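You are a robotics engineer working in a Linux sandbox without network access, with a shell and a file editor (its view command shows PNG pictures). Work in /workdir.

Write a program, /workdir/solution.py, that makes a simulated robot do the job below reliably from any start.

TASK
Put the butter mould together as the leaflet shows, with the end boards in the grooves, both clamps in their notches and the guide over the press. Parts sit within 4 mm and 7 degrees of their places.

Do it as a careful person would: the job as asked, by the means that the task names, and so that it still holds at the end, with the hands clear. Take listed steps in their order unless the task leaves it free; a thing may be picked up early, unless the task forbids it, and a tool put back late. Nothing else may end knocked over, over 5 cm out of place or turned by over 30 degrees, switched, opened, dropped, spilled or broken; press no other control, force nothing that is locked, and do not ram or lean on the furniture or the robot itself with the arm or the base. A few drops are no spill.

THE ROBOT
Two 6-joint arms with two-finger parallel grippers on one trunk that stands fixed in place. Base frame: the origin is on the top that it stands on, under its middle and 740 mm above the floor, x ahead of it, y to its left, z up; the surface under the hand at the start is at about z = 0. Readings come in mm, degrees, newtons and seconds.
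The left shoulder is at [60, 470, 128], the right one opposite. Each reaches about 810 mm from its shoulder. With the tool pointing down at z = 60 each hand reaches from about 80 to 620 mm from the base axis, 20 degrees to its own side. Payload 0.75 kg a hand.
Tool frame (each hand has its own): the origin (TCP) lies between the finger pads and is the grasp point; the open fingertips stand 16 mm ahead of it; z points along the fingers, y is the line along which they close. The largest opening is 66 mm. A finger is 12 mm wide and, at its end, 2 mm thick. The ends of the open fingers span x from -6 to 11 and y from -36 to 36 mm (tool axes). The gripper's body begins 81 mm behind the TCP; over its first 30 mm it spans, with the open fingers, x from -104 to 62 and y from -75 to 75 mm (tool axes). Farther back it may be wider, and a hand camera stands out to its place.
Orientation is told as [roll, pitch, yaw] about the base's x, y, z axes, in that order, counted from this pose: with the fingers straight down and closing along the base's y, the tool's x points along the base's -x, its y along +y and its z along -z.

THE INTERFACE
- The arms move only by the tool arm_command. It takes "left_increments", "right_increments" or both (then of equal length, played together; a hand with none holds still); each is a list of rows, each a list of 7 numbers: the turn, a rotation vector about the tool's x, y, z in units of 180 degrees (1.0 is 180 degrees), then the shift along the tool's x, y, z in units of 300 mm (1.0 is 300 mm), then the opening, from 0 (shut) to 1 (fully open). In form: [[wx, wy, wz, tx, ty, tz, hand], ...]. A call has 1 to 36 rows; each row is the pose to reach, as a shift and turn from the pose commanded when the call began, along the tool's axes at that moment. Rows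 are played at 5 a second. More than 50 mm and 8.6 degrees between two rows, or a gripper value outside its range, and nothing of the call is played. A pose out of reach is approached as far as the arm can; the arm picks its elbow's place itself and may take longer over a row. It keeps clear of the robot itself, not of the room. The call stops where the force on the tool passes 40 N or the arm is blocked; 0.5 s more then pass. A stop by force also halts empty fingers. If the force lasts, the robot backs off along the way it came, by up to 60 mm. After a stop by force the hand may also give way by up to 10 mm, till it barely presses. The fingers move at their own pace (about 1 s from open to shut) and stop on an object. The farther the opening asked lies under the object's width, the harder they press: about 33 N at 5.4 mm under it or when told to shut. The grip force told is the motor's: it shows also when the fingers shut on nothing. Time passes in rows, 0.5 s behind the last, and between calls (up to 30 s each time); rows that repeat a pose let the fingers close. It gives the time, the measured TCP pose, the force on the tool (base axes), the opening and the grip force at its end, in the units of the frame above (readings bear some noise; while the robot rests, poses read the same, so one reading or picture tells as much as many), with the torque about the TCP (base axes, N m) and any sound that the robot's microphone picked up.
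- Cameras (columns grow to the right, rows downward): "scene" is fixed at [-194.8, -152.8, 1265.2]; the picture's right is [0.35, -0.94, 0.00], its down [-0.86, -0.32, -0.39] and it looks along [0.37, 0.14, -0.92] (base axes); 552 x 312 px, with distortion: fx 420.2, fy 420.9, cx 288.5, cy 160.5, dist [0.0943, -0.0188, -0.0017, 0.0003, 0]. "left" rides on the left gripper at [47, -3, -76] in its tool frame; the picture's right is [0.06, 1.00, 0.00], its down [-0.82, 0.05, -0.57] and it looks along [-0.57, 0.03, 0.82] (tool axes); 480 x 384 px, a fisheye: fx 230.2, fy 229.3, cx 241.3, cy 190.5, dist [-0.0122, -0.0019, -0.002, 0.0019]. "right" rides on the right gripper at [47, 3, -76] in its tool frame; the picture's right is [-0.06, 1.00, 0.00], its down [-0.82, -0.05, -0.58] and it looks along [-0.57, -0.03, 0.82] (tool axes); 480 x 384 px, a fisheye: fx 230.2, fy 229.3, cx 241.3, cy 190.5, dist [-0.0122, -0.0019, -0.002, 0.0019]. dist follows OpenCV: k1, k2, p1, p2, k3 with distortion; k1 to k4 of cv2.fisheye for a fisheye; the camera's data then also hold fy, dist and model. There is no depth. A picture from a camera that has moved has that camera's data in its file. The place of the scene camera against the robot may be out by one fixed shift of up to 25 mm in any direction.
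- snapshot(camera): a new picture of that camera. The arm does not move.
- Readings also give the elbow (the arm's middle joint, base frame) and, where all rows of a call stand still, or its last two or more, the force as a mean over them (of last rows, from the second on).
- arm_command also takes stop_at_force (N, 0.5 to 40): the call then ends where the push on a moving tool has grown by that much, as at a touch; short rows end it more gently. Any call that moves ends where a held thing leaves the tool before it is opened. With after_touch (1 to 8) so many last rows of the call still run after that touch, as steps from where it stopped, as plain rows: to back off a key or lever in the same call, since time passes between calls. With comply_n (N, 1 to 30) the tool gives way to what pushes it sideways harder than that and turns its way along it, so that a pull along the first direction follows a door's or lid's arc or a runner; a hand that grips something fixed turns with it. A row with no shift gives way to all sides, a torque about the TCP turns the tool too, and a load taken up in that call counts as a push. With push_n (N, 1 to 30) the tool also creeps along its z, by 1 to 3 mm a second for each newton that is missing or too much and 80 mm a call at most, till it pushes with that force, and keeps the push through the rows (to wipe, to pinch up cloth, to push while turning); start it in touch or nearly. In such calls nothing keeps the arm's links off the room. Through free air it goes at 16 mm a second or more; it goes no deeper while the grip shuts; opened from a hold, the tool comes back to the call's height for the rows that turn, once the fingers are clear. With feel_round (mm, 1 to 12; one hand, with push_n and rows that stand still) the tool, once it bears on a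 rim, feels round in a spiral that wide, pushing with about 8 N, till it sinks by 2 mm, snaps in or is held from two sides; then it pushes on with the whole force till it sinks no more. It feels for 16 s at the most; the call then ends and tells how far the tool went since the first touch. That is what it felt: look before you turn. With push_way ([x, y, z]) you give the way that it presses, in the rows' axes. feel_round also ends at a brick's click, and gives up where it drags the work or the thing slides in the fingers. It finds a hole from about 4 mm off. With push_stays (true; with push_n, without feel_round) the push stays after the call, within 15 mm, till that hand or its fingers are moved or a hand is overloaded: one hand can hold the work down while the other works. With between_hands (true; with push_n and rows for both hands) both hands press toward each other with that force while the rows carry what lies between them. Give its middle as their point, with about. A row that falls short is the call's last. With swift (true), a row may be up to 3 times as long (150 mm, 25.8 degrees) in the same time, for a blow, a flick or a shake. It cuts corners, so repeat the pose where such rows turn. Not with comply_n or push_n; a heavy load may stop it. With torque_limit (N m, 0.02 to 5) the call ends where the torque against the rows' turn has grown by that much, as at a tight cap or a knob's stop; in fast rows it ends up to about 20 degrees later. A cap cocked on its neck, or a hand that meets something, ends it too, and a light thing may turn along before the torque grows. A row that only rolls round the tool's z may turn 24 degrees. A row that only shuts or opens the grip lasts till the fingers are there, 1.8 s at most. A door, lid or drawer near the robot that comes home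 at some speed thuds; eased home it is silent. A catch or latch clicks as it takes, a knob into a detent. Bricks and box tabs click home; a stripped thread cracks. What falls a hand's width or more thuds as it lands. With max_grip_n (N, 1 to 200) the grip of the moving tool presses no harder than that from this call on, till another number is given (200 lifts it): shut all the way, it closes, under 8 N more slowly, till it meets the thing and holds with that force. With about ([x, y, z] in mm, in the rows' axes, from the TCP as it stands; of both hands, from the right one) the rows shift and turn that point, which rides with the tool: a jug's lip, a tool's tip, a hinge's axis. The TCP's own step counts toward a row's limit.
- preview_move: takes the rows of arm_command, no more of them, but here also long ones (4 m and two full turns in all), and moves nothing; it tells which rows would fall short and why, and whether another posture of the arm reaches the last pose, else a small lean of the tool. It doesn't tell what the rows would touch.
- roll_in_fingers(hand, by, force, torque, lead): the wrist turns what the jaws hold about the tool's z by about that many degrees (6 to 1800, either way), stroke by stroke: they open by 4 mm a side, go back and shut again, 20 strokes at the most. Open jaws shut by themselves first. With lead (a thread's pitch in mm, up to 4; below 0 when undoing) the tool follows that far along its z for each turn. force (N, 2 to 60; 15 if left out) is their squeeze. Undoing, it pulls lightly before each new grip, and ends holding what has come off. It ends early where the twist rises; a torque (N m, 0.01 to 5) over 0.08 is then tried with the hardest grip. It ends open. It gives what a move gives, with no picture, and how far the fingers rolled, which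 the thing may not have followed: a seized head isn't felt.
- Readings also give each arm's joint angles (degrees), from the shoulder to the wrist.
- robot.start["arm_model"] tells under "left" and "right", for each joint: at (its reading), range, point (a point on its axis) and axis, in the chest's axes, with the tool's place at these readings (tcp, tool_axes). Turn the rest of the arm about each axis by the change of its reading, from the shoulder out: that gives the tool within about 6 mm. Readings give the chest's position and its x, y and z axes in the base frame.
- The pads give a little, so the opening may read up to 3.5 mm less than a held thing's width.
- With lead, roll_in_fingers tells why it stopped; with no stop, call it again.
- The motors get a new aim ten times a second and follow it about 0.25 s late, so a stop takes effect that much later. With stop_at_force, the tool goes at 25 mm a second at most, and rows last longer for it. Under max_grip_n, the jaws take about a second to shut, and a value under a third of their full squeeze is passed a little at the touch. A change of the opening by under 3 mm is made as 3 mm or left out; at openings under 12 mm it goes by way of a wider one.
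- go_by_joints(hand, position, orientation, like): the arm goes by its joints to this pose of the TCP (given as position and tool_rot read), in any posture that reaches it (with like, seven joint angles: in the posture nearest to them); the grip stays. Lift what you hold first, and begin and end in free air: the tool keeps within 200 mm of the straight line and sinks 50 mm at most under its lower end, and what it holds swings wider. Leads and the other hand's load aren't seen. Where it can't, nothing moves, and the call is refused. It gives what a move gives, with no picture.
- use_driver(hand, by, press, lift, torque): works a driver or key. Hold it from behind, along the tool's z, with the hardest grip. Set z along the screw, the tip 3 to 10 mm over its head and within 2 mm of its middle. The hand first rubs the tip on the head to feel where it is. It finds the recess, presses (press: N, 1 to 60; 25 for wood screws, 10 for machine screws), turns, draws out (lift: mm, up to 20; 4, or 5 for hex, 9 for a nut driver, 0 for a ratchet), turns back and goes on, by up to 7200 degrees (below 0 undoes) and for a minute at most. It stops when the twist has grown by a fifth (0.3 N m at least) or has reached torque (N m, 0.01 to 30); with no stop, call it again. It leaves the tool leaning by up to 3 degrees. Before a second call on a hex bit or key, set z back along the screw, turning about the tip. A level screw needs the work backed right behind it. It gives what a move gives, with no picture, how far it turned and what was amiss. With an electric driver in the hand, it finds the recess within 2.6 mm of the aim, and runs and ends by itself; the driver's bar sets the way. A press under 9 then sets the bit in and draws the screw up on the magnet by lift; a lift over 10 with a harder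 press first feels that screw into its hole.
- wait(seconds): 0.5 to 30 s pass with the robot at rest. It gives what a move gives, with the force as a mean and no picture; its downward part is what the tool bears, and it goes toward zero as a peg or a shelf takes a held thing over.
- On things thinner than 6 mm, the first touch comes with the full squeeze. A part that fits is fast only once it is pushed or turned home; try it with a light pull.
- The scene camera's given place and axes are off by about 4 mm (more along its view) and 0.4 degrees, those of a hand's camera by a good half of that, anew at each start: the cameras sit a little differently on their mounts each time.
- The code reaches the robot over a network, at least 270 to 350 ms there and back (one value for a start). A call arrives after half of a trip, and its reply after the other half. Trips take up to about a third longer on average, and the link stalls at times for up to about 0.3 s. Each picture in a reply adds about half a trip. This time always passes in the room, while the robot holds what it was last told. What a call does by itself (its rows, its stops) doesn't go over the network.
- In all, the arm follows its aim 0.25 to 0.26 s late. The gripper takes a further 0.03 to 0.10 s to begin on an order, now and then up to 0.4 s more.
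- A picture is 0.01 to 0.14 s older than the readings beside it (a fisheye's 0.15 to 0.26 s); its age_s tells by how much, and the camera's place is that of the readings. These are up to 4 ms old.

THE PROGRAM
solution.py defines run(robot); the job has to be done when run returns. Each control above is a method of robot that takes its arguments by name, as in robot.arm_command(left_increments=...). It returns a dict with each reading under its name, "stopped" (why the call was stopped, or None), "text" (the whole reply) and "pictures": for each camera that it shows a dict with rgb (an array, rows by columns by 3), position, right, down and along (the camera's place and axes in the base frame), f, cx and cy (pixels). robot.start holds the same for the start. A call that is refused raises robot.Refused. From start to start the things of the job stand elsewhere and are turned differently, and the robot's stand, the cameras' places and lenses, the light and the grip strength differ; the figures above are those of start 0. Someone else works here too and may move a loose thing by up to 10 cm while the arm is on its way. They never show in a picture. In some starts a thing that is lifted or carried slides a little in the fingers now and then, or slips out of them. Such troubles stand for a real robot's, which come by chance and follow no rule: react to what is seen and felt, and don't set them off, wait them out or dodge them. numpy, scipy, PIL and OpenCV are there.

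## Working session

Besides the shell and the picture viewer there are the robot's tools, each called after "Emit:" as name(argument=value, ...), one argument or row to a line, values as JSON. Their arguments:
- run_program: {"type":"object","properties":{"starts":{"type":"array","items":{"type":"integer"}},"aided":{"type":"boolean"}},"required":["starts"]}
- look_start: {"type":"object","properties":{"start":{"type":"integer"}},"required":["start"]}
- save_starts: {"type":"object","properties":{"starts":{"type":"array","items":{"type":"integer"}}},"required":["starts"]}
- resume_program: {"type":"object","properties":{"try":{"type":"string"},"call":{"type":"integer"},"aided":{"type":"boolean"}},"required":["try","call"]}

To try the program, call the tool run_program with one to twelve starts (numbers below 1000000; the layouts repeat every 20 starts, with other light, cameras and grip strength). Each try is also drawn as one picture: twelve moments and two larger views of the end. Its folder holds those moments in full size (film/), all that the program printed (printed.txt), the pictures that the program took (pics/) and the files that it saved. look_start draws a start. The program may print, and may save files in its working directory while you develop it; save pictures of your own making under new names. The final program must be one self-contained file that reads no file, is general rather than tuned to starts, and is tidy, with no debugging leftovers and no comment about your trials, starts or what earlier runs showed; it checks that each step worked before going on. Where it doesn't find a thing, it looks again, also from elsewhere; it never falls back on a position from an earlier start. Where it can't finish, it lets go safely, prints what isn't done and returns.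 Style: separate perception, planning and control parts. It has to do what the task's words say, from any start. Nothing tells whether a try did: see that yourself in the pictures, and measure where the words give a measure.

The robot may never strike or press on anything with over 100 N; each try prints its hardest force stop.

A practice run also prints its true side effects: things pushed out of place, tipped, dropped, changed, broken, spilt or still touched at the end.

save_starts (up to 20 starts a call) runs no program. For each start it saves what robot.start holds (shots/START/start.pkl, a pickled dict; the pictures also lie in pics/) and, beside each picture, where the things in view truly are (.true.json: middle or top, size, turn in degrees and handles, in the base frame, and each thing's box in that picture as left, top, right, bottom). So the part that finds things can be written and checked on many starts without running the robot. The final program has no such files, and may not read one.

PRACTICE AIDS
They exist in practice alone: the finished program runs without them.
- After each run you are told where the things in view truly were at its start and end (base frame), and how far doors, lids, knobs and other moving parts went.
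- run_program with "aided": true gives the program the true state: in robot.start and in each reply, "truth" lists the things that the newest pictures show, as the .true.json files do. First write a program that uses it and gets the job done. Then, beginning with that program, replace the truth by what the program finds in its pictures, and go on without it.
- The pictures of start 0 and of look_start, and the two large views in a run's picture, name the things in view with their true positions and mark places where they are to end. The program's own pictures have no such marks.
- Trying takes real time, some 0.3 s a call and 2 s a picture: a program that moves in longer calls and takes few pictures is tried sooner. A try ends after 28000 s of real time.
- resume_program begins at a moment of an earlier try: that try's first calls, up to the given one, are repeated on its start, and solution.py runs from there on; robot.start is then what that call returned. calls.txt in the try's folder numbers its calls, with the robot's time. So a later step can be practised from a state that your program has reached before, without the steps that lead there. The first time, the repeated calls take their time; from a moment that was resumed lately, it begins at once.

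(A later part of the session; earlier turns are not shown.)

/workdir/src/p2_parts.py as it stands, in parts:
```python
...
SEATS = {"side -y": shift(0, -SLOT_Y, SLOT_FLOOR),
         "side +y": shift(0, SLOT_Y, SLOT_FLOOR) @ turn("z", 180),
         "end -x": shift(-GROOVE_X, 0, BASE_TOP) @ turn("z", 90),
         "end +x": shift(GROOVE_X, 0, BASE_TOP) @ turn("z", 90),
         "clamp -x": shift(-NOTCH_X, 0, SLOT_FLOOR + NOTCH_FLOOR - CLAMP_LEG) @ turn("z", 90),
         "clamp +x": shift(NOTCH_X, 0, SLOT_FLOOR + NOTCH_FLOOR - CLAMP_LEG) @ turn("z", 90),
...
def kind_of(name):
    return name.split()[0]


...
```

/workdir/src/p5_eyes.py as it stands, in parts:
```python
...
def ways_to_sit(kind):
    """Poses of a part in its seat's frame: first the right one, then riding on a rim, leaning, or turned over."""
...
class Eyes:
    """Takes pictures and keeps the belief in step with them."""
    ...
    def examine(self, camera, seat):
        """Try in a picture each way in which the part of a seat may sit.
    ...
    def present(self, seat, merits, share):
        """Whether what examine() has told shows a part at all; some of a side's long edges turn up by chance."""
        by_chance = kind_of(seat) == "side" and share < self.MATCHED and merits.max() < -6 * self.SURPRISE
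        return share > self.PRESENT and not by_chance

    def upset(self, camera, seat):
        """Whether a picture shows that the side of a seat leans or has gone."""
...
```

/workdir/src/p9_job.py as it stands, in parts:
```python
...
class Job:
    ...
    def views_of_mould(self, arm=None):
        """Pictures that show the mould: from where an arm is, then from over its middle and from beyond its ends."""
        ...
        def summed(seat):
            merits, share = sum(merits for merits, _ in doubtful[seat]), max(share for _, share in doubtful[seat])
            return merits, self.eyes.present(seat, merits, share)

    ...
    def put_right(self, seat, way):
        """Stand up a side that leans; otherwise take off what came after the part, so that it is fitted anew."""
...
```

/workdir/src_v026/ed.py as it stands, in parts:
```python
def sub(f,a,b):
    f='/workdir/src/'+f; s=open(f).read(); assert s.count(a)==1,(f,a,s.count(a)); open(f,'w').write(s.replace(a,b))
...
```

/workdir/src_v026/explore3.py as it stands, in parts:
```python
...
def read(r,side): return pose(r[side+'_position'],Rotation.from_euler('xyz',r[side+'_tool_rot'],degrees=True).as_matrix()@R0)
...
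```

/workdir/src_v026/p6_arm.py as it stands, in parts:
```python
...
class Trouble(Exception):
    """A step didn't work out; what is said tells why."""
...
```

```bash
cd /workdir && md5sum solution.py solution_v026.py && diff -ru src_v026 src --exclude='t_*' --exclude='__pycache__' | head -400
```

```text
046385193db32ea314cabb83f2ac0752  solution.py
046385193db32ea314cabb83f2ac0752  solution_v026.py
diff -ru '--exclude=t_*' '--exclude=__pycache__' src_v026/p2_parts.py src/p2_parts.py
--- src_v026/p2_parts.py	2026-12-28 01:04:08.788345113 +0000
+++ src/p2_parts.py	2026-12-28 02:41:17.225586100 +0000
@@ -103,6 +103,11 @@
     return [np.eye(4)] if kind == "side" else [np.eye(4), turn("z", 180)]
 
 
+def nearest_half_turn(kind, frame, other):
+    """Of the frames in which a part looks the same, the one that is turned least from another frame."""
+    return min((frame @ half for half in half_turns(kind)), key=lambda each: distance(other, each)[1])
+
+
 def resting_poses(kind):
     """The ways a thing may stand or lie on z = 0, with its middle over the origin; the upright one first."""
     shape, poses = SHAPES[kind], [np.eye(4)]
@@ -121,6 +126,7 @@
 DOWN = turn("y", 180)                              # the tool's pose at zero roll, pitch and yaw
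 ELBOW_OFFSET, UPPER_ARM, FOREARM, HAND = 59.5, 300.0, 300.0, 199.8
 FULL_OPENING, FINGERTIP = 66.0, 16.0
+PAD = np.array([3.0, 0.0, 10.0])                   # where the fingers press on what they hold, in the tool's frame
 LENS = np.array([47.0, 0.0, -76.0])                # about where a hand's camera is in the tool's frame
 
 
diff -ru '--exclude=t_*' '--exclude=__pycache__' src_v026/p5_eyes.py src/p5_eyes.py
--- src_v026/p5_eyes.py	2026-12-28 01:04:08.788156560 +0000
+++ src/p5_eyes.py	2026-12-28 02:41:37.103130902 +0000
@@ -19,6 +19,13 @@
     return ways
 
 
+def ways_to_hang(shape, carried):
+    """Poses in the tool's frame of a held part that has slid down or along between the fingers and swung there."""
+    slid = [shift(x, 0, z) @ carried for x in range(-30, 31, 15) for z in (0, 12, 24)]
+    return [pose(PAD) @ turn("y", angle) @ pose(-PAD) @ frame for frame in slid for angle in range(-60, 61, 15)
+            if shape.gap(apply(inverse(frame), PAD[None])) < 5.0]
+
+
 class Stain:
     """Where a picture shows the colour of a kind of thing, though the known bodies would show another."""
 
@@ -293,6 +300,8 @@
             return sighting
 
         frames = [way for frame in likely_places(stain, kind, area) for way in ways_to_rest(others, kind, frame)]
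+        if riders:
+            frames = [nearest_half_turn(kind, frame, belief[name].frame) for frame in frames]
         sightings = [attempt(frame) for frame in (*frames, *self.free_seats(kind).values())]
         if name in belief.bodies:
             sightings.append(attempt(belief[name].frame, self.ENOUGH))
@@ -385,8 +394,7 @@
             if body.frame[:3, 2] @ (unit((body.middle - self.stood[body.name]) * (1, 1, 0)) + (0, 0, 1)) < 0:
                 body.frame = body.frame @ pose(body.shape.middle) @ turn("y", 180) @ pose(-body.shape.middle)
         if before is not None:
-            frames = [body.frame @ half for half in half_turns(body.kind)]
-            body.frame = min(frames, key=lambda frame: distance(before, frame)[1])
+            body.frame = nearest_half_turn(body.kind, body.frame, before)
 
     def doubt_at_rest(self, name, mm, degrees):
         """A thing that stands or lies flat on a level surface can only slide and turn; otherwise it may also lean."""
@@ -418,6 +426,8 @@
         verdict = self._anchor(camera, [name for name in names if name in self.firm and name not in target])
         if held:
             verdict.update(self._follow(camera, [held], self._slides(camera, held)))
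+            if not verdict.get(held, True) and self._hangs_free(held):
+                verdict[held] = self._find_in_hand(camera, held)
         if target:
             moves = [self.doubt_at_rest(self.group(wanted)[0], mm, 0.7 * mm) for mm in (0.3, 3.0, 10.0)]
             verdict.update(self._follow(camera, target, moves))
@@ -431,18 +441,49 @@
 
     def shows_mould(self, verdict):
         """Whether what track() has told agrees with the believed place of the mould."""
-        return np.mean([verdict[name] for name in self.group("base") if name in verdict] or [1.0]) > 0.3
+        matches = [verdict[name] for name in self.group("base") if name in verdict]
+        return bool(verdict.get("base")) or np.mean(matches or [1.0]) > 0.3
 
     def _slides(self, camera, name):
         """How a held thing may have moved in the fingers: hardly, by a slide, or by a turn about their tips."""
         tool = camera.frame @ inverse(self.belief.mounts[camera.name].lens)
         roll = 2.0 if kind_of(name) in ("press", "guide") else 0.1
-        link = lever(self.belief[name].middle - apply(tool, (3.0, 0.0, FINGERTIP - 6.0)))
+        link = lever(self.belief[name].middle - apply(tool, PAD))
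         moves = (((0.3, 0.05, 0.3), (roll / 4, 0.3, 0.05)),
                  ((3.5, 0.2, 5.0), (roll, 4.0, roll)),
                  ((2.0, 0.2, 2.0), (roll, 10.0, roll)))
         return [link @ spread(mm, degrees, tool) @ link.T for mm, degrees in moves]
 
+    def _hangs_free(self, name):
+        points = apply(self.belief[name].frame, self.belief[name].shape.skin)
+        return all(body.shape.gap(apply(inverse(body.frame), points)) > 5.0 for body in self.belief.others(name))
+
+    def _find_in_hand(self, camera, name):
+        """Try all the ways in which a held thing may have slid and swung; adopt one that fits far better."""
+        belief, saved = self.belief, self.belief.save()
+        lens = belief.mounts[camera.name].lens
+
+        def attempt(carried):
+            belief.held[camera.name] = (name, inverse(lens) @ carried)
+            belief.aim(camera)
+            belief.loosen([name], self._slides(camera, name)[1])
+            fit = belief.observe(camera, [name])
+            sighting = Sighting(fit.merit, fit.quality(name), 1.0, lens @ belief.held[camera.name][1], belief.save())
+            belief.restore(saved)
+            belief.aim(camera)
+            return sighting
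+
+        before = attempt(lens @ belief.held[camera.name][1])
+        sightings = [attempt(carried) for carried in ways_to_hang(SHAPES[kind_of(name)], before.frame)]
+        for count in (5, 2):
+            sightings += [attempt(each.frame) for each in best_of(sightings, count)]
+        for best in best_of(sightings, 1):
+            if best.share > max(self.MATCHED, before.share + 0.15) and best.merit > before.merit + 3 * self.SURPRISE:
+                belief.restore(best.belief)
+                self.match[name] = best.share
+                return True
+        return False
+
     def _judge(self, fit, names):
         return {name: fit.quality(name) > self.MATCHED for name in names if fit.shown[name] >= self.ENOUGH}
 
@@ -512,6 +553,20 @@
         merits[-1] += 4 * self.SURPRISE * (grooves[-1] - grooves[0])       # a side's last way is the wrong way round
         return merits, max(fit.quality(name) for fit in fits)
 
+    def present(self, seat, merits, share):
+        """Whether what examine() has told shows a part at all; some of a side's long edges turn up by chance."""
+        by_chance = kind_of(seat) == "side" and share < self.MATCHED and merits.max() < -6 * self.SURPRISE
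+        return share > self.PRESENT and not by_chance
+
+    def upset(self, camera, seat):
+        """Whether a picture shows that the side of a seat leans or has gone."""
+        sighting = self.examine(camera, seat)
+        if sighting is None:
+            return False
+        merits, share = sighting
+        leaning = max(merit for merit, way in zip(merits, ways_to_sit("side")) if lean(way) > 12)
+        return not self.present(seat, merits, share) or leaning > merits[0] + 2 * self.SURPRISE
+
     # ---- what the hands do to the things
 
     def grab(self, side, name, tool, hold):
diff -ru '--exclude=t_*' '--exclude=__pycache__' src_v026/p8_hands.py src/p8_hands.py
--- src_v026/p8_hands.py	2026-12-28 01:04:08.788405403 +0000
+++ src/p8_hands.py	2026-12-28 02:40:12.218549857 +0000
@@ -16,6 +16,7 @@
         self.arms = {side: Arm(robot, side, mounts[side]) for side in SIDES}
         self.camera = None                         # the picture that a hand has just taken
         self.gripped = {}                          # for each hand: its opening when it last shut on a thing
+        self.suspected = set()                     # seats that were reported as upset and have not been put right
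 
     def held_by(self, arm):
         return self.belief.held.get(arm.side, [None])[0]
@@ -327,6 +328,8 @@
         self.handling, shape = HANDLING[kind_of(self.name)], hands.belief[self.name].shape
         self.feet = np.array([(x, y, 0) for x in (shape.low[0], shape.high[0]) for y in (shape.low[1], shape.high[1])])
         self.stance = np.eye(4)                    # how the part is meant to hang, in the seat's frame
+        self.taken = hands.carried(arm)            # how it hung in the fingers at first
+        self.verdict = {}                          # what the last look has told
 
     def tool(self, height, stance=None):
         stance = self.stance if stance is None else stance
@@ -345,7 +348,19 @@
 
     def look(self):
         """Whether the mould shows where it is believed to be."""
-        return self.hands.eyes.shows_mould(self.hands.check_hold(self.arm, "base"))
+        self.verdict = self.hands.check_hold(self.arm, "base")
+        if max(distance(self.taken, self.hands.carried(self.arm))) > 24.0:
+            raise Trouble(f"the {self.name} has swung in the fingers")
+        return self.hands.eyes.shows_mould(self.verdict)
+
+    def check_sides(self):
+        """Give up if the last look shows a side knocked askew, unless that has been a false alarm before."""
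+        hands = self.hands
+        for seat, name in hands.eyes.seated.items():
+            if kind_of(seat) == "side" and not self.verdict.get(name, True) and seat not in hands.suspected:
+                if hands.eyes.upset(hands.camera, seat):
+                    hands.suspected.add(seat)
+                    raise Trouble(f"the {name} no longer stands upright")
 
     def run(self):
         self.arrive()
@@ -356,6 +371,8 @@
                     break
                 self.arm.move(shift(z=gate + 12.0 - self.offsets()[:, 2].min()) @ self.arm.tool, 4.0)
                 self.hands.eyes.disturb()
+                self.look()
+                self.check_sides()
             else:
                 raise Trouble(f"the {self.name} doesn't go in")
 
@@ -366,7 +383,7 @@
             if not (self.look() or self.look()):
                 self.hands.find_again("base")
             elif np.abs(self.offsets()[:, :2]).max() < 20:
-                return
+                return self.check_sides()
         raise Trouble("the mould can't be seen well enough")
 
     def pass_gate(self, gate, miss):
diff -ru '--exclude=t_*' '--exclude=__pycache__' src_v026/p9_job.py src/p9_job.py
--- src_v026/p9_job.py	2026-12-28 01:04:08.788422724 +0000
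+++ src/p9_job.py	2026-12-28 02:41:37.103525481 +0000
@@ -177,34 +177,40 @@
             yield hands.camera
         for along in (0.0, 110.0, -110.0):
             verdict = hands.inspect(apply(self.belief["base"].frame, (along, 0, 70)), 175.0, "base")
-            if verdict is not None and self.eyes.shows_mould(verdict):
-                yield hands.camera
-            elif verdict is not None:
+            if verdict is not None and not self.eyes.shows_mould(verdict):
                 hands.find_again("base")
+            if verdict is not None and hands.camera is not None:
+                yield hands.camera
 
     def review(self, seats, arm=None):
         """See that the parts sit right in these seats; put right the first one that doesn't."""
         clamped = all(kind_of(seat) != "clamp" for seat in self.missing())      # then the clamps tell how the sides sit
         doubtful = {seat: [] for seat in seats if not (clamped and kind_of(seat) == "side")}
+
+        def summed(seat):
+            merits, share = sum(merits for merits, _ in doubtful[seat]), max(share for _, share in doubtful[seat])
+            return merits, self.eyes.present(seat, merits, share)
+
         for camera in self.views_of_mould(arm):
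-            for seat, sightings in list(doubtful.items()):
-                sightings += filter(None, [self.eyes.examine(camera, seat)])
-                if sightings:
-                    merits, share = sum(merits for merits, _ in sightings), max(share for _, share in sightings)
-                    if share > Eyes.PRESENT and merits[0] > merits[1:].max() + Eyes.SURPRISE:
+            for seat in list(doubtful):
+                doubtful[seat] += filter(None, [self.eyes.examine(camera, seat)])
+                if doubtful[seat]:
+                    merits, present = summed(seat)
+                    if present and merits[0] > merits[1:].max() + Eyes.SURPRISE:
                         del doubtful[seat]
             if not doubtful:
                 return
         for seat in (seat for seat in SEATS if len(doubtful.get(seat, ())) >= 2):
-            merits, share = sum(merits for merits, _ in doubtful[seat]), max(share for _, share in doubtful[seat])
-            if share < Eyes.PRESENT or merits.max() > merits[0] + Eyes.SURPRISE * (5 if kind_of(seat) == "side" else 2):
-                self.put_right(seat, ways_to_sit(kind_of(seat))[merits.argmax()] if share > Eyes.PRESENT else None)
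+            merits, present = summed(seat)
+            if not present or merits.max() > merits[0] + Eyes.SURPRISE * (5 if kind_of(seat) == "side" else 2):
+                self.put_right(seat, ways_to_sit(kind_of(seat))[merits.argmax()] if present else None)
                 raise Trouble(f"the part in the seat {seat} didn't sit right")
 
     def put_right(self, seat, way):
         """Stand up a side that leans; otherwise take off what came after the part, so that it is fitted anew."""
         belief, seated, order = self.belief, self.eyes.seated, list(SEATS)
         name, leans = seated[seat], kind_of(seat) == "side" and way is not None and lean(way) > 12
+        self.hands.suspected.discard(seat)
         if not leans:
             for other in reversed(order[order.index(seat):]):
                 if other in seated and kind_of(other) != kind_of(seat):
```

```bash
cd /workdir && export OMP_NUM_THREADS=1 && grep -n "PRESENT\|MATCHED\|SURPRISE =" src/p5_eyes.py | head -20; cat src/t_topple.py; sed -n '/def examine/,/def present/p' src/p5_eyes.py; timeout 300 python3 src/t_topple.py 2>&1 | tail -30
```

```text
184:    MATCHED = 0.55                                 # the share of edge points that confirms a place
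186:    PRESENT = 0.4                                  # with less a thing isn't there
189:    SURPRISE = 2.5                                 # the merit by which a less likely story has to be better
263:        if not sightings or sightings[0].share < self.PRESENT:
272:        self._follow(camera, self.group("mat"), moves, self.PRESENT)
274:            verdict = self._follow(camera, [body.name], [self.doubt_at_rest(body.name, 1.5, 1.5)], self.PRESENT)
275:            if not verdict.get(body.name, True) and self.match[body.name] < self.PRESENT:
309:        sightings = [each for each in sightings if each.share > self.MATCHED and each.share * each.cover > self.FOUND]
338:        sightings = [each for each in sightings if each.merit > 15 and each.share > self.MATCHED and each.cover > -0.15]
481:            if best.share > max(self.MATCHED, before.share + 0.15) and best.merit > before.merit + 3 * self.SURPRISE:
488:        return {name: fit.quality(name) > self.MATCHED for name in names if fit.shown[name] >= self.ENOUGH}
507:                if fit.quality(*subset) > self.MATCHED and fit.merit - self.SURPRISE * widened > best[0]:
513:    def _follow(self, camera, names, moves, least=MATCHED):
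558:        by_chance = kind_of(seat) == "side" and share < self.MATCHED and merits.max() < -6 * self.SURPRISE
559:        return share > self.PRESENT and not by_chance
exec(open('src/t_alarm.py').read().split("if __name__")[0])
run='026_start182'
B,E,cam=setup(run,(238,2,35),(306,-8,-96),{'side -y':'side 2','side +y':'side 1','end -x':'end 1'})
ims=[]
for n in (263,266,271,273,276,279,283,288):
    c=cam(n); v=E.track(c,'base'); ok=E.shows_mould(v); print(n,{k:bool(x) for k,x in v.items()},'q%.2f'%E.match['base'],pe(B['base'].frame))
    if not ok:
        t=time.process_time(); ok=E.find(c,'base',B['base'].middle,130.); print('   find',ok,'q%.2f'%E.match['base'],pe(B['base'].frame),'%.0fs'%(time.process_time()-t))
    if ok:
        for seat in E.seated:
            r=E.examine(c,seat); print('    ',seat,(r[0],round(r[1],2)) if r else None)
    ims.append(lab(overlay(c,B.others(),1),n))
cv2.imwrite('view/a.png',grid(ims,4))
    def examine(self, camera, seat):
        """Try in a picture each way in which the part of a seat may sit.

        Returns the merit of each, and the best share of edges found; None if the part doesn't show.
        """
        belief, saved, fits, grooves = self.belief, self.belief.save(), [], []
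        name, place = self.seated[seat], self.belief["base"].frame @ SEATS[seat]
        belief.loosen(self.group("base"), self.doubt_at_rest("base", 0.5, 0.3))
        loosened = belief.save()
        for number, way in enumerate(ways_to_sit(kind_of(seat))):
            doubt = spread((1.2, 1.2, 0.8), (2.5, 0.8, 1.0), place) if number else 2 * self._play(name, place)
            belief.attach(name, place @ way, "base", doubt)
            fits.append(belief.observe(camera, [name]))
            grooves.append(grooves_show(camera, belief[name], belief.others(name)))
            belief.restore(loosened)
        belief.restore(saved)
        belief.aim(camera)
        if fits[0].shown[name] < self.ENOUGH:
            return None
        merits = np.array([fit.merit for fit in fits])
        merits[-1] += 4 * self.SURPRISE * (grooves[-1] - grooves[0])       # a side's last way is the wrong way round
        return merits, max(fit.quality(name) for fit in fits)

    def present(self, seat, merits, share):
263 {'mat': True, 'base': True, 'side 2': False, 'side 1': False, 'end 1': False} q0.72 [237.8   3.1  11.   -0.    0.1  34.3]
     side -y (array([-31.9, -40.9, -28.5, -33.7, -23. , -21.7, -25.6]), np.float64(0.34))
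     side +y (array([-26.2, -18.3, -34. , -27.7, -26.8,   5.4, -30.2]), np.float64(0.83))
     end -x (array([ 5.1, -2.6, -4.7, -4.8, -4.4]), np.float64(0.97))
266 {'mat': True, 'base': True, 'side 2': False, 'side 1': False, 'end 1': False} q0.85 [238.    4.6  11.4   0.2   0.2  34.6]
     side -y (array([-30.3, -34.4, -38.6, -39.2, -27.7, -34.6, -13.7]), np.float64(0.43))
     side +y (array([-23.2, -29.2, -27.7, -28.4, -25.6,   8.5, -33.4]), np.float64(0.91))
     end -x (array([ 3.9, -1.7, -7.1, -6.8, -9.7]), np.float64(0.9))
271 {'mat': True, 'base': True, 'side 2': False, 'side 1': False, 'end 1': False} q0.72 [237.9   4.   11.2   0.3   0.1  34.7]
     side -y (array([-37. , -32.5, -27.9, -37.5, -26. , -19.8, -19. ]), np.float64(0.46))
     side +y (array([-29.1, -31.1, -31.4, -28. , -29.4,   8.1, -26.4]), np.float64(0.88))
     end -x (array([  3. ,  -4.2, -11.5, -13.5, -16.5]), np.float64(0.9))
273 {'mat': True, 'base': True, 'side 2': False, 'side 1': False, 'end 1': False} q0.91 [237.8   2.3  11.2   0.4   0.1  34.8]
     side -y (array([-30. , -28.6, -25.8, -33.7, -23.3, -41.1, -16.4]), np.float64(0.34))
     side +y (array([-14.1, -21.1, -20.9, -19.5, -19.7,   9. , -14.8]), np.float64(0.93))
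     end -x (array([  2.8,  -5.5,  -9.2,  -8.8, -13.1]), np.float64(0.83))
276 {'mat': True, 'base': True, 'side 2': False, 'side 1': False, 'end 1': False} q0.75 [237.7   3.6  11.1   0.5   0.   35. ]
     side -y (array([-33.6, -34.6, -25.4, -35.6, -27.1, -18.8, -14.7]), np.float64(0.45))
     side +y (array([-27.2, -32.6, -27.3, -29.1, -30.1,   8.7, -26.3]), np.float64(0.88))
     end -x (array([  2.3,  -6.4, -14.3, -13.9, -15.3]), np.float64(0.9))
279 {'mat': True, 'base': False, 'side 2': False, 'side 1': False, 'end 1': False} q0.54 [237.7   3.5  11.1   0.5   0.   35. ]
   find False q0.54 [237.7   3.5  11.1   0.5   0.   35. ] 4s
283 {'mat': True, 'base': True, 'side 2': False, 'side 1': False, 'end 1': False} q0.73 [237.7   3.6  11.1   0.6   0.   35.1]
     side -y (array([-33.7, -23.4, -26.2, -39. , -26.6, -19. , -16.2]), np.float64(0.48))
     side +y (array([-31.9, -32. , -28.2, -29.6, -29.8,   7.9, -25. ]), np.float64(0.88))
     end -x (array([  1.7,  -5.3, -10.5, -14.1, -12.7]), np.float64(0.9))
288 {'mat': True, 'base': True, 'side 2': False, 'end 1': True} q0.57 [230.5  14.   11.    0.7  -0.1  34.5]
     side -y (array([ -4.9,  -2.2,  -6.5,  -9.1,  -5. ,  -7.6, -22.7]), np.float64(0.65))
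     side +y None
     end -x (array([ 2.5, -2.7, -3.9, -4.3, -3.9]), np.float64(0.94))
```

```bash
cd /workdir && sed -n '/^class Job/,$p' src/p9_job.py
```

```text
class Job:
    SETBACKS, REPEATS = 14, 4                      # the program gives up after so many, or so many of one kind

    def __init__(self, robot):
        self.hands = Hands(robot)
        self.belief, self.eyes, self.arms = self.hands.belief, self.hands.eyes, self.hands.arms

    def missing(self):
        return [seat for seat in SEATS if seat not in self.eyes.seated]

    def run(self):
        """Whatever goes wrong, the hands are freed, and the job is taken up again from what can be seen."""
        setbacks, done = Counter(), False
        while not done and sum(setbacks.values()) < self.SETBACKS and max(setbacks.values(), default=0) < self.REPEATS:
            try:
                self.free_hands()
                self.assemble()
                done = True
            except Exception as trouble:
                print("Setback:", trouble)
                setbacks[str(trouble)] += 1
        self.withdraw()
        if done:
            print("The mould is put together.")
        else:
            print("Not done:", ", ".join(self.missing()) or "the last check of the mould")

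    def withdraw(self):
        """End with both hands empty and clear of the things."""
        for _ in range(self.REPEATS):
            try:
                self.free_hands()
                for arm in self.arms.values():
                    self.hands.park(arm)
                return
            except Exception as trouble:
                print("The hands aren't clear yet:", trouble)

    def assemble(self):
        self.survey()
        if self.eyes.seated:
            self.review(self.eyes.seated)
        else:
            self.settle_base()
        while self.missing():
            self.fit_part(kind_of(self.missing()[0]))
        self.review(SEATS)

    def free_hands(self):
        """After a setback: stand down what is still held, and lift the open fingers clear."""
        for arm in self.arms.values():
            name = self.hands.held_by(arm)
            if name and name != "base":
                arm.set_opening(0.0)
                if self.hands.still_holds(arm):
                    self.hands.put_down(arm)
                else:
                    self.belief[name].frame = arm.tool @ self.hands.carried(arm)
                    self.eyes.lose(name)
            if arm.opening < FULL_OPENING or self.hands.held_by(arm):
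                self.hands.let_go(arm)

    def survey(self):
        """Find the mat and every part: with the scene camera, and with the hands' what that doesn't show."""
        camera = self.hands.overview()
        if "mat" in self.belief.bodies:
            self.eyes.take_stock(camera)
        elif not any(self.eyes.find_mat(view) for view, _ in self.hands.views_of_table()):
            raise Trouble("the mat can't be found")
        lost = [name for name in NAMES if name not in self.belief.bodies]
        sighted = [name for name in lost if self.eyes.find(camera, name)]
        doubtful = [name for name in sighted if name in self.eyes.stood or lean(self.belief[name].frame) > 15]
        for name in lost:
            if name not in sighted or (name in doubtful and not self.hands.confirm(name)):
                self.hands.find_again(name)
        for name in self.loose():
            self.eyes.lies_in_seat(name)

    def settle_base(self):
        """See with both hands that the base stands firmly on the mat and in reach; if not, move it there."""
        belief, hands = self.belief, self.hands
        for side in ("right", "left", None, None, None, None, None):
            arms = [self.arms[side]] if side else None
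            seen = hands.inspect(belief["base"].middle + (30, 0, 0), 270.0, "base", arms=arms)
            if seen is not None and not seen.get("base"):
                hands.find_again("base")
            elif side != "right":
                if workable(belief, self.arms, belief["base"].frame, SEATS, (0, -18, 18)):
                    return
                self.move_base()
        raise Trouble("the base can't be brought to a good place")

    def move_base(self):
        """Bring the base to a workable place, or first take a part out of its way."""
        if plan_base_move(self.belief, self.arms):
            self.hands.shift_base(self.hands.approach("base", lambda: plan_base_move(self.belief, self.arms)))
            return
        clearing = plan_clearing(self.belief, self.arms)
        if clearing is None:
            raise Trouble("there is no room to move the base")
        self.set_aside(*clearing)

    def set_aside(self, name, keep_clear=()):
        """Put a part on a free place of the mat."""
        plan = self.hands.approach(name, lambda: plan_lifting(self.belief, self.arms.values(), name))
        self.hands.lift(name, plan)
        self.hands.put_down(plan.lifting.arm, keep_clear)

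    def plan_fitting(self, name):
        """How to bring a part to a free seat of its kind; None if there is no way."""
        belief, arms = self.belief, list(self.arms.values())
        goals = {seat: seat_frame(belief, seat, self.eyes.seated) for seat in self.eyes.free_seats(kind_of(name))}
        planners = [plan_direct] + [plan_handover] * (lean(belief[name].frame) > 15 and not self.lies_askew(name))
        plans = filter(None, [planner(belief, arms, name, goals) for planner in planners])
        return max(plans, key=lambda plan: lean(plan.putting.hold) - 20 * (plan.offer is not None), default=None)

    def choose_part(self, kind):
        """A part of this kind that can be fitted; if need be, things are first laid where there is more room."""
        names = [name for name in self.loose() if kind_of(name) == kind]
        names.sort(key=lambda name: name not in self.eyes.stood)
        for attempt in range(4):
            for name in names:
                if self.plan_fitting(name):
                    return name
            name = names[attempt % len(names)]
            if name in self.eyes.firm:
                self.make_room(name)
            else:
                self.hands.find_again(name)
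        raise Trouble(f"there is no way to take the {names[0]} to its seat")

    def loose(self):
        return [name for name in NAMES if name in self.belief.bodies and name not in ("mat", *self.eyes.group("base"))]

    def lies_askew(self, name):
        """A lying end board only just fits between the fingers, and has to lie flat for that."""
        return kind_of(name) == "end" and 7 < slope(self.belief[name]) < 45

    def make_room(self, name):
        """Push or lay a part where it is easier to take; if the fingers can't get at it, move one of its neighbours."""
        belief, body, arms = self.belief, self.belief[name], list(self.arms.values())
        if body.kind in ("side", "end") and slope(body) < 45:
            if (self.lies_askew(name) or not plan_lifting(belief, arms, name)) and plan_slide(belief, arms, name):
                return self.hands.slide(name, self.hands.approach(name, lambda: plan_slide(belief, arms, name)))
        gaps = {other: body.shape.gap(apply(inverse(body.frame) @ belief[other].frame, belief[other].shape.skin), 60.0)
                for other in self.loose()}
        for other in sorted(gaps, key=gaps.get):
            if gaps[other] < 45.0 and plan_lifting(belief, arms, other):
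                return self.set_aside(other, [shift(*body.middle[:2], MAT_TOP)])
        raise Trouble(f"the fingers can't get at the {name}")

    def fit_part(self, kind):
        """Take a part of this kind and put it into a free seat."""
        hands, seated, name = self.hands, self.eyes.seated, self.choose_part(kind)
        plan = hands.approach(name, lambda: self.plan_fitting(name))
        hands.lift(name, plan)

        def place():
            return seat_frame(self.belief, plan.seat, seated) @ plan.half

        arm = plan.putting.arm
        Insertion(hands, arm, place).run()
        hands.let_go(arm, HANDLING[kind].release)
        self.eyes.seat(name, plan.seat, place())
        arm.move(arm.raised(arm.tool, 15.0))
        self.review([plan.seat] + [other for other in seated if kind == "end" and kind_of(other) == "side"], arm)

    def views_of_mould(self, arm=None):
        """Pictures that show the mould: from where an arm is, then from over its middle and from beyond its ends."""
        hands = self.hands
        if arm and self.eyes.shows_mould(hands.look(arm, "base")):
            yield hands.camera
        for along in (0.0, 110.0, -110.0):
            verdict = hands.inspect(apply(self.belief["base"].frame, (along, 0, 70)), 175.0, "base")
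            if verdict is not None and not self.eyes.shows_mould(verdict):
                hands.find_again("base")
            if verdict is not None and hands.camera is not None:
                yield hands.camera

    def review(self, seats, arm=None):
        """See that the parts sit right in these seats; put right the first one that doesn't."""
        clamped = all(kind_of(seat) != "clamp" for seat in self.missing())      # then the clamps tell how the sides sit
        doubtful = {seat: [] for seat in seats if not (clamped and kind_of(seat) == "side")}

        def summed(seat):
            merits, share = sum(merits for merits, _ in doubtful[seat]), max(share for _, share in doubtful[seat])
            return merits, self.eyes.present(seat, merits, share)

        for camera in self.views_of_mould(arm):
            for seat in list(doubtful):
                doubtful[seat] += filter(None, [self.eyes.examine(camera, seat)])
                if doubtful[seat]:
                    merits, present = summed(seat)
                    if present and merits[0] > merits[1:].max() + Eyes.SURPRISE:
                        del doubtful[seat]
            if not doubtful:
                return
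        for seat in (seat for seat in SEATS if len(doubtful.get(seat, ())) >= 2):
            merits, present = summed(seat)
            if not present or merits.max() > merits[0] + Eyes.SURPRISE * (5 if kind_of(seat) == "side" else 2):
                self.put_right(seat, ways_to_sit(kind_of(seat))[merits.argmax()] if present else None)
                raise Trouble(f"the part in the seat {seat} didn't sit right")

    def put_right(self, seat, way):
        """Stand up a side that leans; otherwise take off what came after the part, so that it is fitted anew."""
        belief, seated, order = self.belief, self.eyes.seated, list(SEATS)
        name, leans = seated[seat], kind_of(seat) == "side" and way is not None and lean(way) > 12
        self.hands.suspected.discard(seat)
        if not leans:
            for other in reversed(order[order.index(seat):]):
                if other in seated and kind_of(other) != kind_of(seat):
                    self.set_aside(seated[other])
            self.eyes.unseat(name)
        if way is None:
            self.eyes.lose(name)
        else:
            belief.attach(name, belief["base"].frame @ SEATS[seat] @ way, "base", spread(1.0, 1.5))
        if leans:
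            upright = seat_frame(belief, seat, seated)
            self.hands.straighten(name, plan_straightening(self.arms.values(), upright), upright)


def run(robot):
    Job(robot).run()
```

```bash
cd /workdir && export OMP_NUM_THREADS=1 && cat > /tmp/e1.py <<'EOF'
exec(open('src/ed.py').read())
s=open('src/p5_eyes.py').read()
a=s.index("    def present(self, seat, merits, share):")
b=s.index("    # ---- what the hands do to the things")
s=s[:a]+'''    def amiss(self, seat, merits, share):
        """Whether what examine() has told speaks clearly against a part that sits right."""
        return share < self.PRESENT or merits.max() > merits[0] + self.SURPRISE * (5 if kind_of(seat) == "side" else 2)

'''+s[b:]
open('src/p5_eyes.py','w').write(s)

s=open('src/p9_job.py').read()
a=s.index("        def summed(seat):")
b=s.index("    def put_right(self, seat, way):")
s=s[:a]+'''        def summed(seat):
            return sum(merits for merits, _ in doubtful[seat]), max(share for _, share in doubtful[seat])

        for camera in self.views_of_mould(arm):
            for seat in list(doubtful):
                doubtful[seat] += filter(None, [self.eyes.examine(camera, seat)])
                if doubtful[seat]:
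                    merits, share = summed(seat)
                    if share > Eyes.PRESENT and merits[0] > merits[1:].max() + Eyes.SURPRISE:
                        del doubtful[seat]
            if not doubtful:
                return
        for seat in (seat for seat in SEATS if len(doubtful.get(seat, ())) >= 2):
            merits, share = summed(seat)
            if self.eyes.amiss(seat, merits, share):
                self.put_right(seat, ways_to_sit(kind_of(seat))[merits.argmax()] if share > Eyes.PRESENT else None)
                raise Trouble(f"the part in the seat {seat} didn't sit right")

'''+s[b:]
open('src/p9_job.py','w').write(s)

sub('p8_hands.py','''                if hands.eyes.upset(hands.camera, seat):
''','''                sighting = hands.eyes.examine(hands.camera, seat)
                if sighting and hands.eyes.amiss(seat, *sighting):
''')
EOF
python3 /tmp/e1.py; cat src/t_heldlog.py; sed -n '/^class Insertion/,$p' src/p8_hands.py
```

```text
exec(open('src/dev.py').read())
import re
np.set_printoptions(precision=1)
part=int(sys.argv[1]); runs=[f.split('/')[1] for f in sorted(glob.glob('runs/0[12][0-9]_*/trace.txt')) if int(f.split('/')[1][:3])>=19][part::2]
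def hold(B,s):
    g=inverse(B.mounts[s].lens@B.held[s][1]); return g[:3,3],Rotation.from_matrix((g@inverse(DOWN))[:3,:3]).as_euler('xyz',degrees=True)
for run in runs:
    todo=[]; ctx=''
    for line in open(f'runs/{run}/trace.txt'):
        if line.startswith('== ') or line.startswith('   -- '): ctx=' '.join(line.split()[1:2])+(' False' if 'False' in line else '')
        m=re.match(r'  #\d+ v(\d+) .*?\] ([A-Z12 ]*) ?(\|.*)?\|([a-z 12]+) <([\d.]+)>[^|]* hold',line)
        if m:
            bad=m.group(2).split(); n=m.group(4)
            if n.upper().replace(' ','') in bad or ('|base' in line and kind_of(n) in('end','clamp') and any(b.startswith('SIDE') for b in bad)): todo.append((int(m.group(1)),n,bad,ctx))
    if not todo: continue
    try: R=Run(run)
    except Exception as e: print(run,'no log',e); continue
    for v,n,bad,ctx in todo[:14]:
        i,_,w,pre=R.views[v]; c=R.cam(v); R.B.restore(pre[0]); R.E.firm=set(pre[1]); R.E.seated=dict(pre[2]); R.E.last_told=dict(pre[4]); R.E.prepare(c,w)
        h0=R.B.mounts[c.name].lens@R.B.held[c.name][1]; t=time.process_time(); ver=R.E.track(c,pre[3]); h1=R.B.mounts[c.name].lens@R.B.held[c.name][1]
        out=f'{run} v{v} [{ctx}] {n} q{R.E.match[n]:.2f} moved {np.array(distance(h0,h1))} {time.process_time()-t:.0f}s'
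        if pre[3]=='base' and kind_of(n) in('end','clamp'):
            for seat,name in R.E.seated.items():
                if kind_of(seat)=='side' and not ver.get(name,True):
                    r=R.E.examine(c,seat)
                    if r: out+=f' | {seat} share {r[1]:.2f} best {r[0].max():.0f} lean {r[0][4:6].max()-r[0][0]:.0f} '+'UPSET'*int(R.E.upset(c,seat))
        print(out,flush=True)
class Insertion:
    """Lowers a held part into its seat, gate by gate; heights count from the seat.

    It is never pressed: where it comes to bear on something it is lifted, looked at and tried again.
    """

    TRIES = ((0, 0), (0, 0), (0, 1.1), (0, -1.1), (1.3, 0), (-1.3, 0), (0, 2.0), (0, -2.0))
    LEADS = (4.0, 6.0, 8.0)                        # so far the arm aims below the part at a gate
    BEARING = 6.5                                  # N, read when the part bears on something

    def __init__(self, hands, arm, place):
        self.hands, self.arm, self.place = hands, arm, place    # place() gives the seat's frame
        self.name = hands.held_by(arm)
        self.handling, shape = HANDLING[kind_of(self.name)], hands.belief[self.name].shape
        self.feet = np.array([(x, y, 0) for x in (shape.low[0], shape.high[0]) for y in (shape.low[1], shape.high[1])])
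        self.stance = np.eye(4)                    # how the part is meant to hang, in the seat's frame
        self.taken = hands.carried(arm)            # how it hung in the fingers at first
        self.verdict = {}                          # what the last look has told

    def tool(self, height, stance=None):
        stance = self.stance if stance is None else stance
        return self.place() @ shift(z=height) @ stance @ inverse(self.hands.carried(self.arm))

    def offsets(self):
        """How far the part's lower corners are from where they would be at height zero."""
        frame = inverse(self.place()) @ self.arm.tool @ self.hands.carried(self.arm)
        return apply(frame, self.feet) - apply(self.stance, self.feet)

    def height(self):
        return float(self.offsets()[:, 2].mean())

    def lined_up(self, factor=1.0):
        return (np.abs(self.offsets()[:, :2]).max(0) < factor * np.array(self.handling.play)).all()

    def look(self):
        """Whether the mould shows where it is believed to be."""
        self.verdict = self.hands.check_hold(self.arm, "base")
        if max(distance(self.taken, self.hands.carried(self.arm))) > 24.0:
            raise Trouble(f"the {self.name} has swung in the fingers")
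        return self.hands.eyes.shows_mould(self.verdict)

    def check_sides(self):
        """Give up if the last look shows a side knocked askew, unless that has been a false alarm before."""
        hands = self.hands
        for seat, name in hands.eyes.seated.items():
            if kind_of(seat) == "side" and not self.verdict.get(name, True) and seat not in hands.suspected:
                sighting = hands.eyes.examine(hands.camera, seat)
                if sighting and hands.eyes.amiss(seat, *sighting):
                    hands.suspected.add(seat)
                    raise Trouble(f"the {name} no longer stands upright")

    def run(self):
        self.arrive()
        for gate in self.handling.gates:
            for miss in self.TRIES:
                passed = self.pass_gate(gate, shift(*miss))
                if passed and (gate > self.handling.gates[-1] or self.descend(self.handling.last)):
                    break
                self.arm.move(shift(z=gate + 12.0 - self.offsets()[:, 2].min()) @ self.arm.tool, 4.0)
                self.hands.eyes.disturb()
                self.look()
                self.check_sides()
            else:
                raise Trouble(f"the {self.name} doesn't go in")

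    def arrive(self):
        """Bring the part over its seat and see the mould under it."""
        for _ in range(3):
            self.hands.go(self.arm, self.arm.raised(self.tool(self.handling.gates[0] + HOVER), 8.0))
            if not (self.look() or self.look()):
                self.hands.find_again("base")
            elif np.abs(self.offsets()[:, :2]).max() < 20:
                return self.check_sides()
        raise Trouble("the mould can't be seen well enough")

    def pass_gate(self, gate, miss):
        """Aim so far beside a gate and lower the part through it."""
        if self.handling.edge and gate == self.handling.gates[-1]:
            passed = self.tilt_in(gate, miss)
        else:
            self.stance = miss
            self.line_up(gate)
            passed = self.sink(gate - 5.0)
        self.stance = np.eye(4)
        self.look()
        return passed and self.offsets()[:, 2].max() < gate - 2.0

    def tilt_in(self, gate, miss):
        """Dip one lower edge into the gap, draw it against the gap's wall, and lower the other edge."""
        tilt = self.handling.tilt

        def tilted(end, outward, degrees):
            edge = np.multiply(self.handling.edge, (end, end, 1))
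            way = unit(edge * (1, 1, 0))
            return nudged(miss, np.concatenate([outward * way, math.radians(degrees) * np.cross((0, 0, 1), way)]), edge)

        def ease(end):
            return slack(self.arm.mount.joints(self.tool(gate + 10.0, tilted(end, -3.0, tilt))))

        end = max((-1, 1), key=ease)
        self.stance = tilted(end, -3.0, tilt)
        self.line_up(gate)
        if not self.sink(gate - 4.5) and self.height() > gate - 1.5:
            return False
        for outward, degrees in ((3.5, tilt), (2.0, 0.0)):
            self.stance = tilted(end, outward, degrees)
            self.arm.move(self.tool(gate - 6.5), 2.0 + tilt / 5, touching=True)
            self.sink(gate - 5.0)
        return True

    def line_up(self, gate):
        """Hover exactly over a gate, coming down a little with every correction."""
        if self.height() > gate + 14.0 or not self.lined_up(3.0):
            self.arm.move(self.tool(gate + 11.0), 4.0)
        for _ in range(3):
            self.look()
            if self.height() < gate - 3.0 or (self.height() < gate + 10.0 and self.lined_up(1.3)):
                return
            for _ in range(4):
                height = self.height()
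                lowest = min(max(height, gate + 3.0), gate + 4.5)
                self.arm.move(self.tool(np.clip(height - 1.5, lowest, gate + 8.5)), 3.0)
                if self.lined_up():
                    break

    def sink(self, height):
        """Lower the part to a height with little force; False if it comes to bear on something before."""
        for lead in self.LEADS:
            before = np.inf
            while height + 1.0 < self.height() < before - 0.6:
                before = self.height()
                self.arm.move(self.tool(max(before - lead, height + 1.5 - lead)), 2.0, touching=True)
            if self.height() <= height + 1.0 or self.arm.load > self.BEARING:
                break
        return self.height() <= height + 1.0

    def descend(self, height):
        """Lower the part between what guides it, keeping it in the middle."""
        before = np.inf
        while height + 8.0 < self.height() < before - 2.0:
            before = self.height()
            self.arm.move(self.tool(max(before - 14.0, height + 5.0)), 4.0)
            self.look()
        return self.sink(height + 1.0)
```

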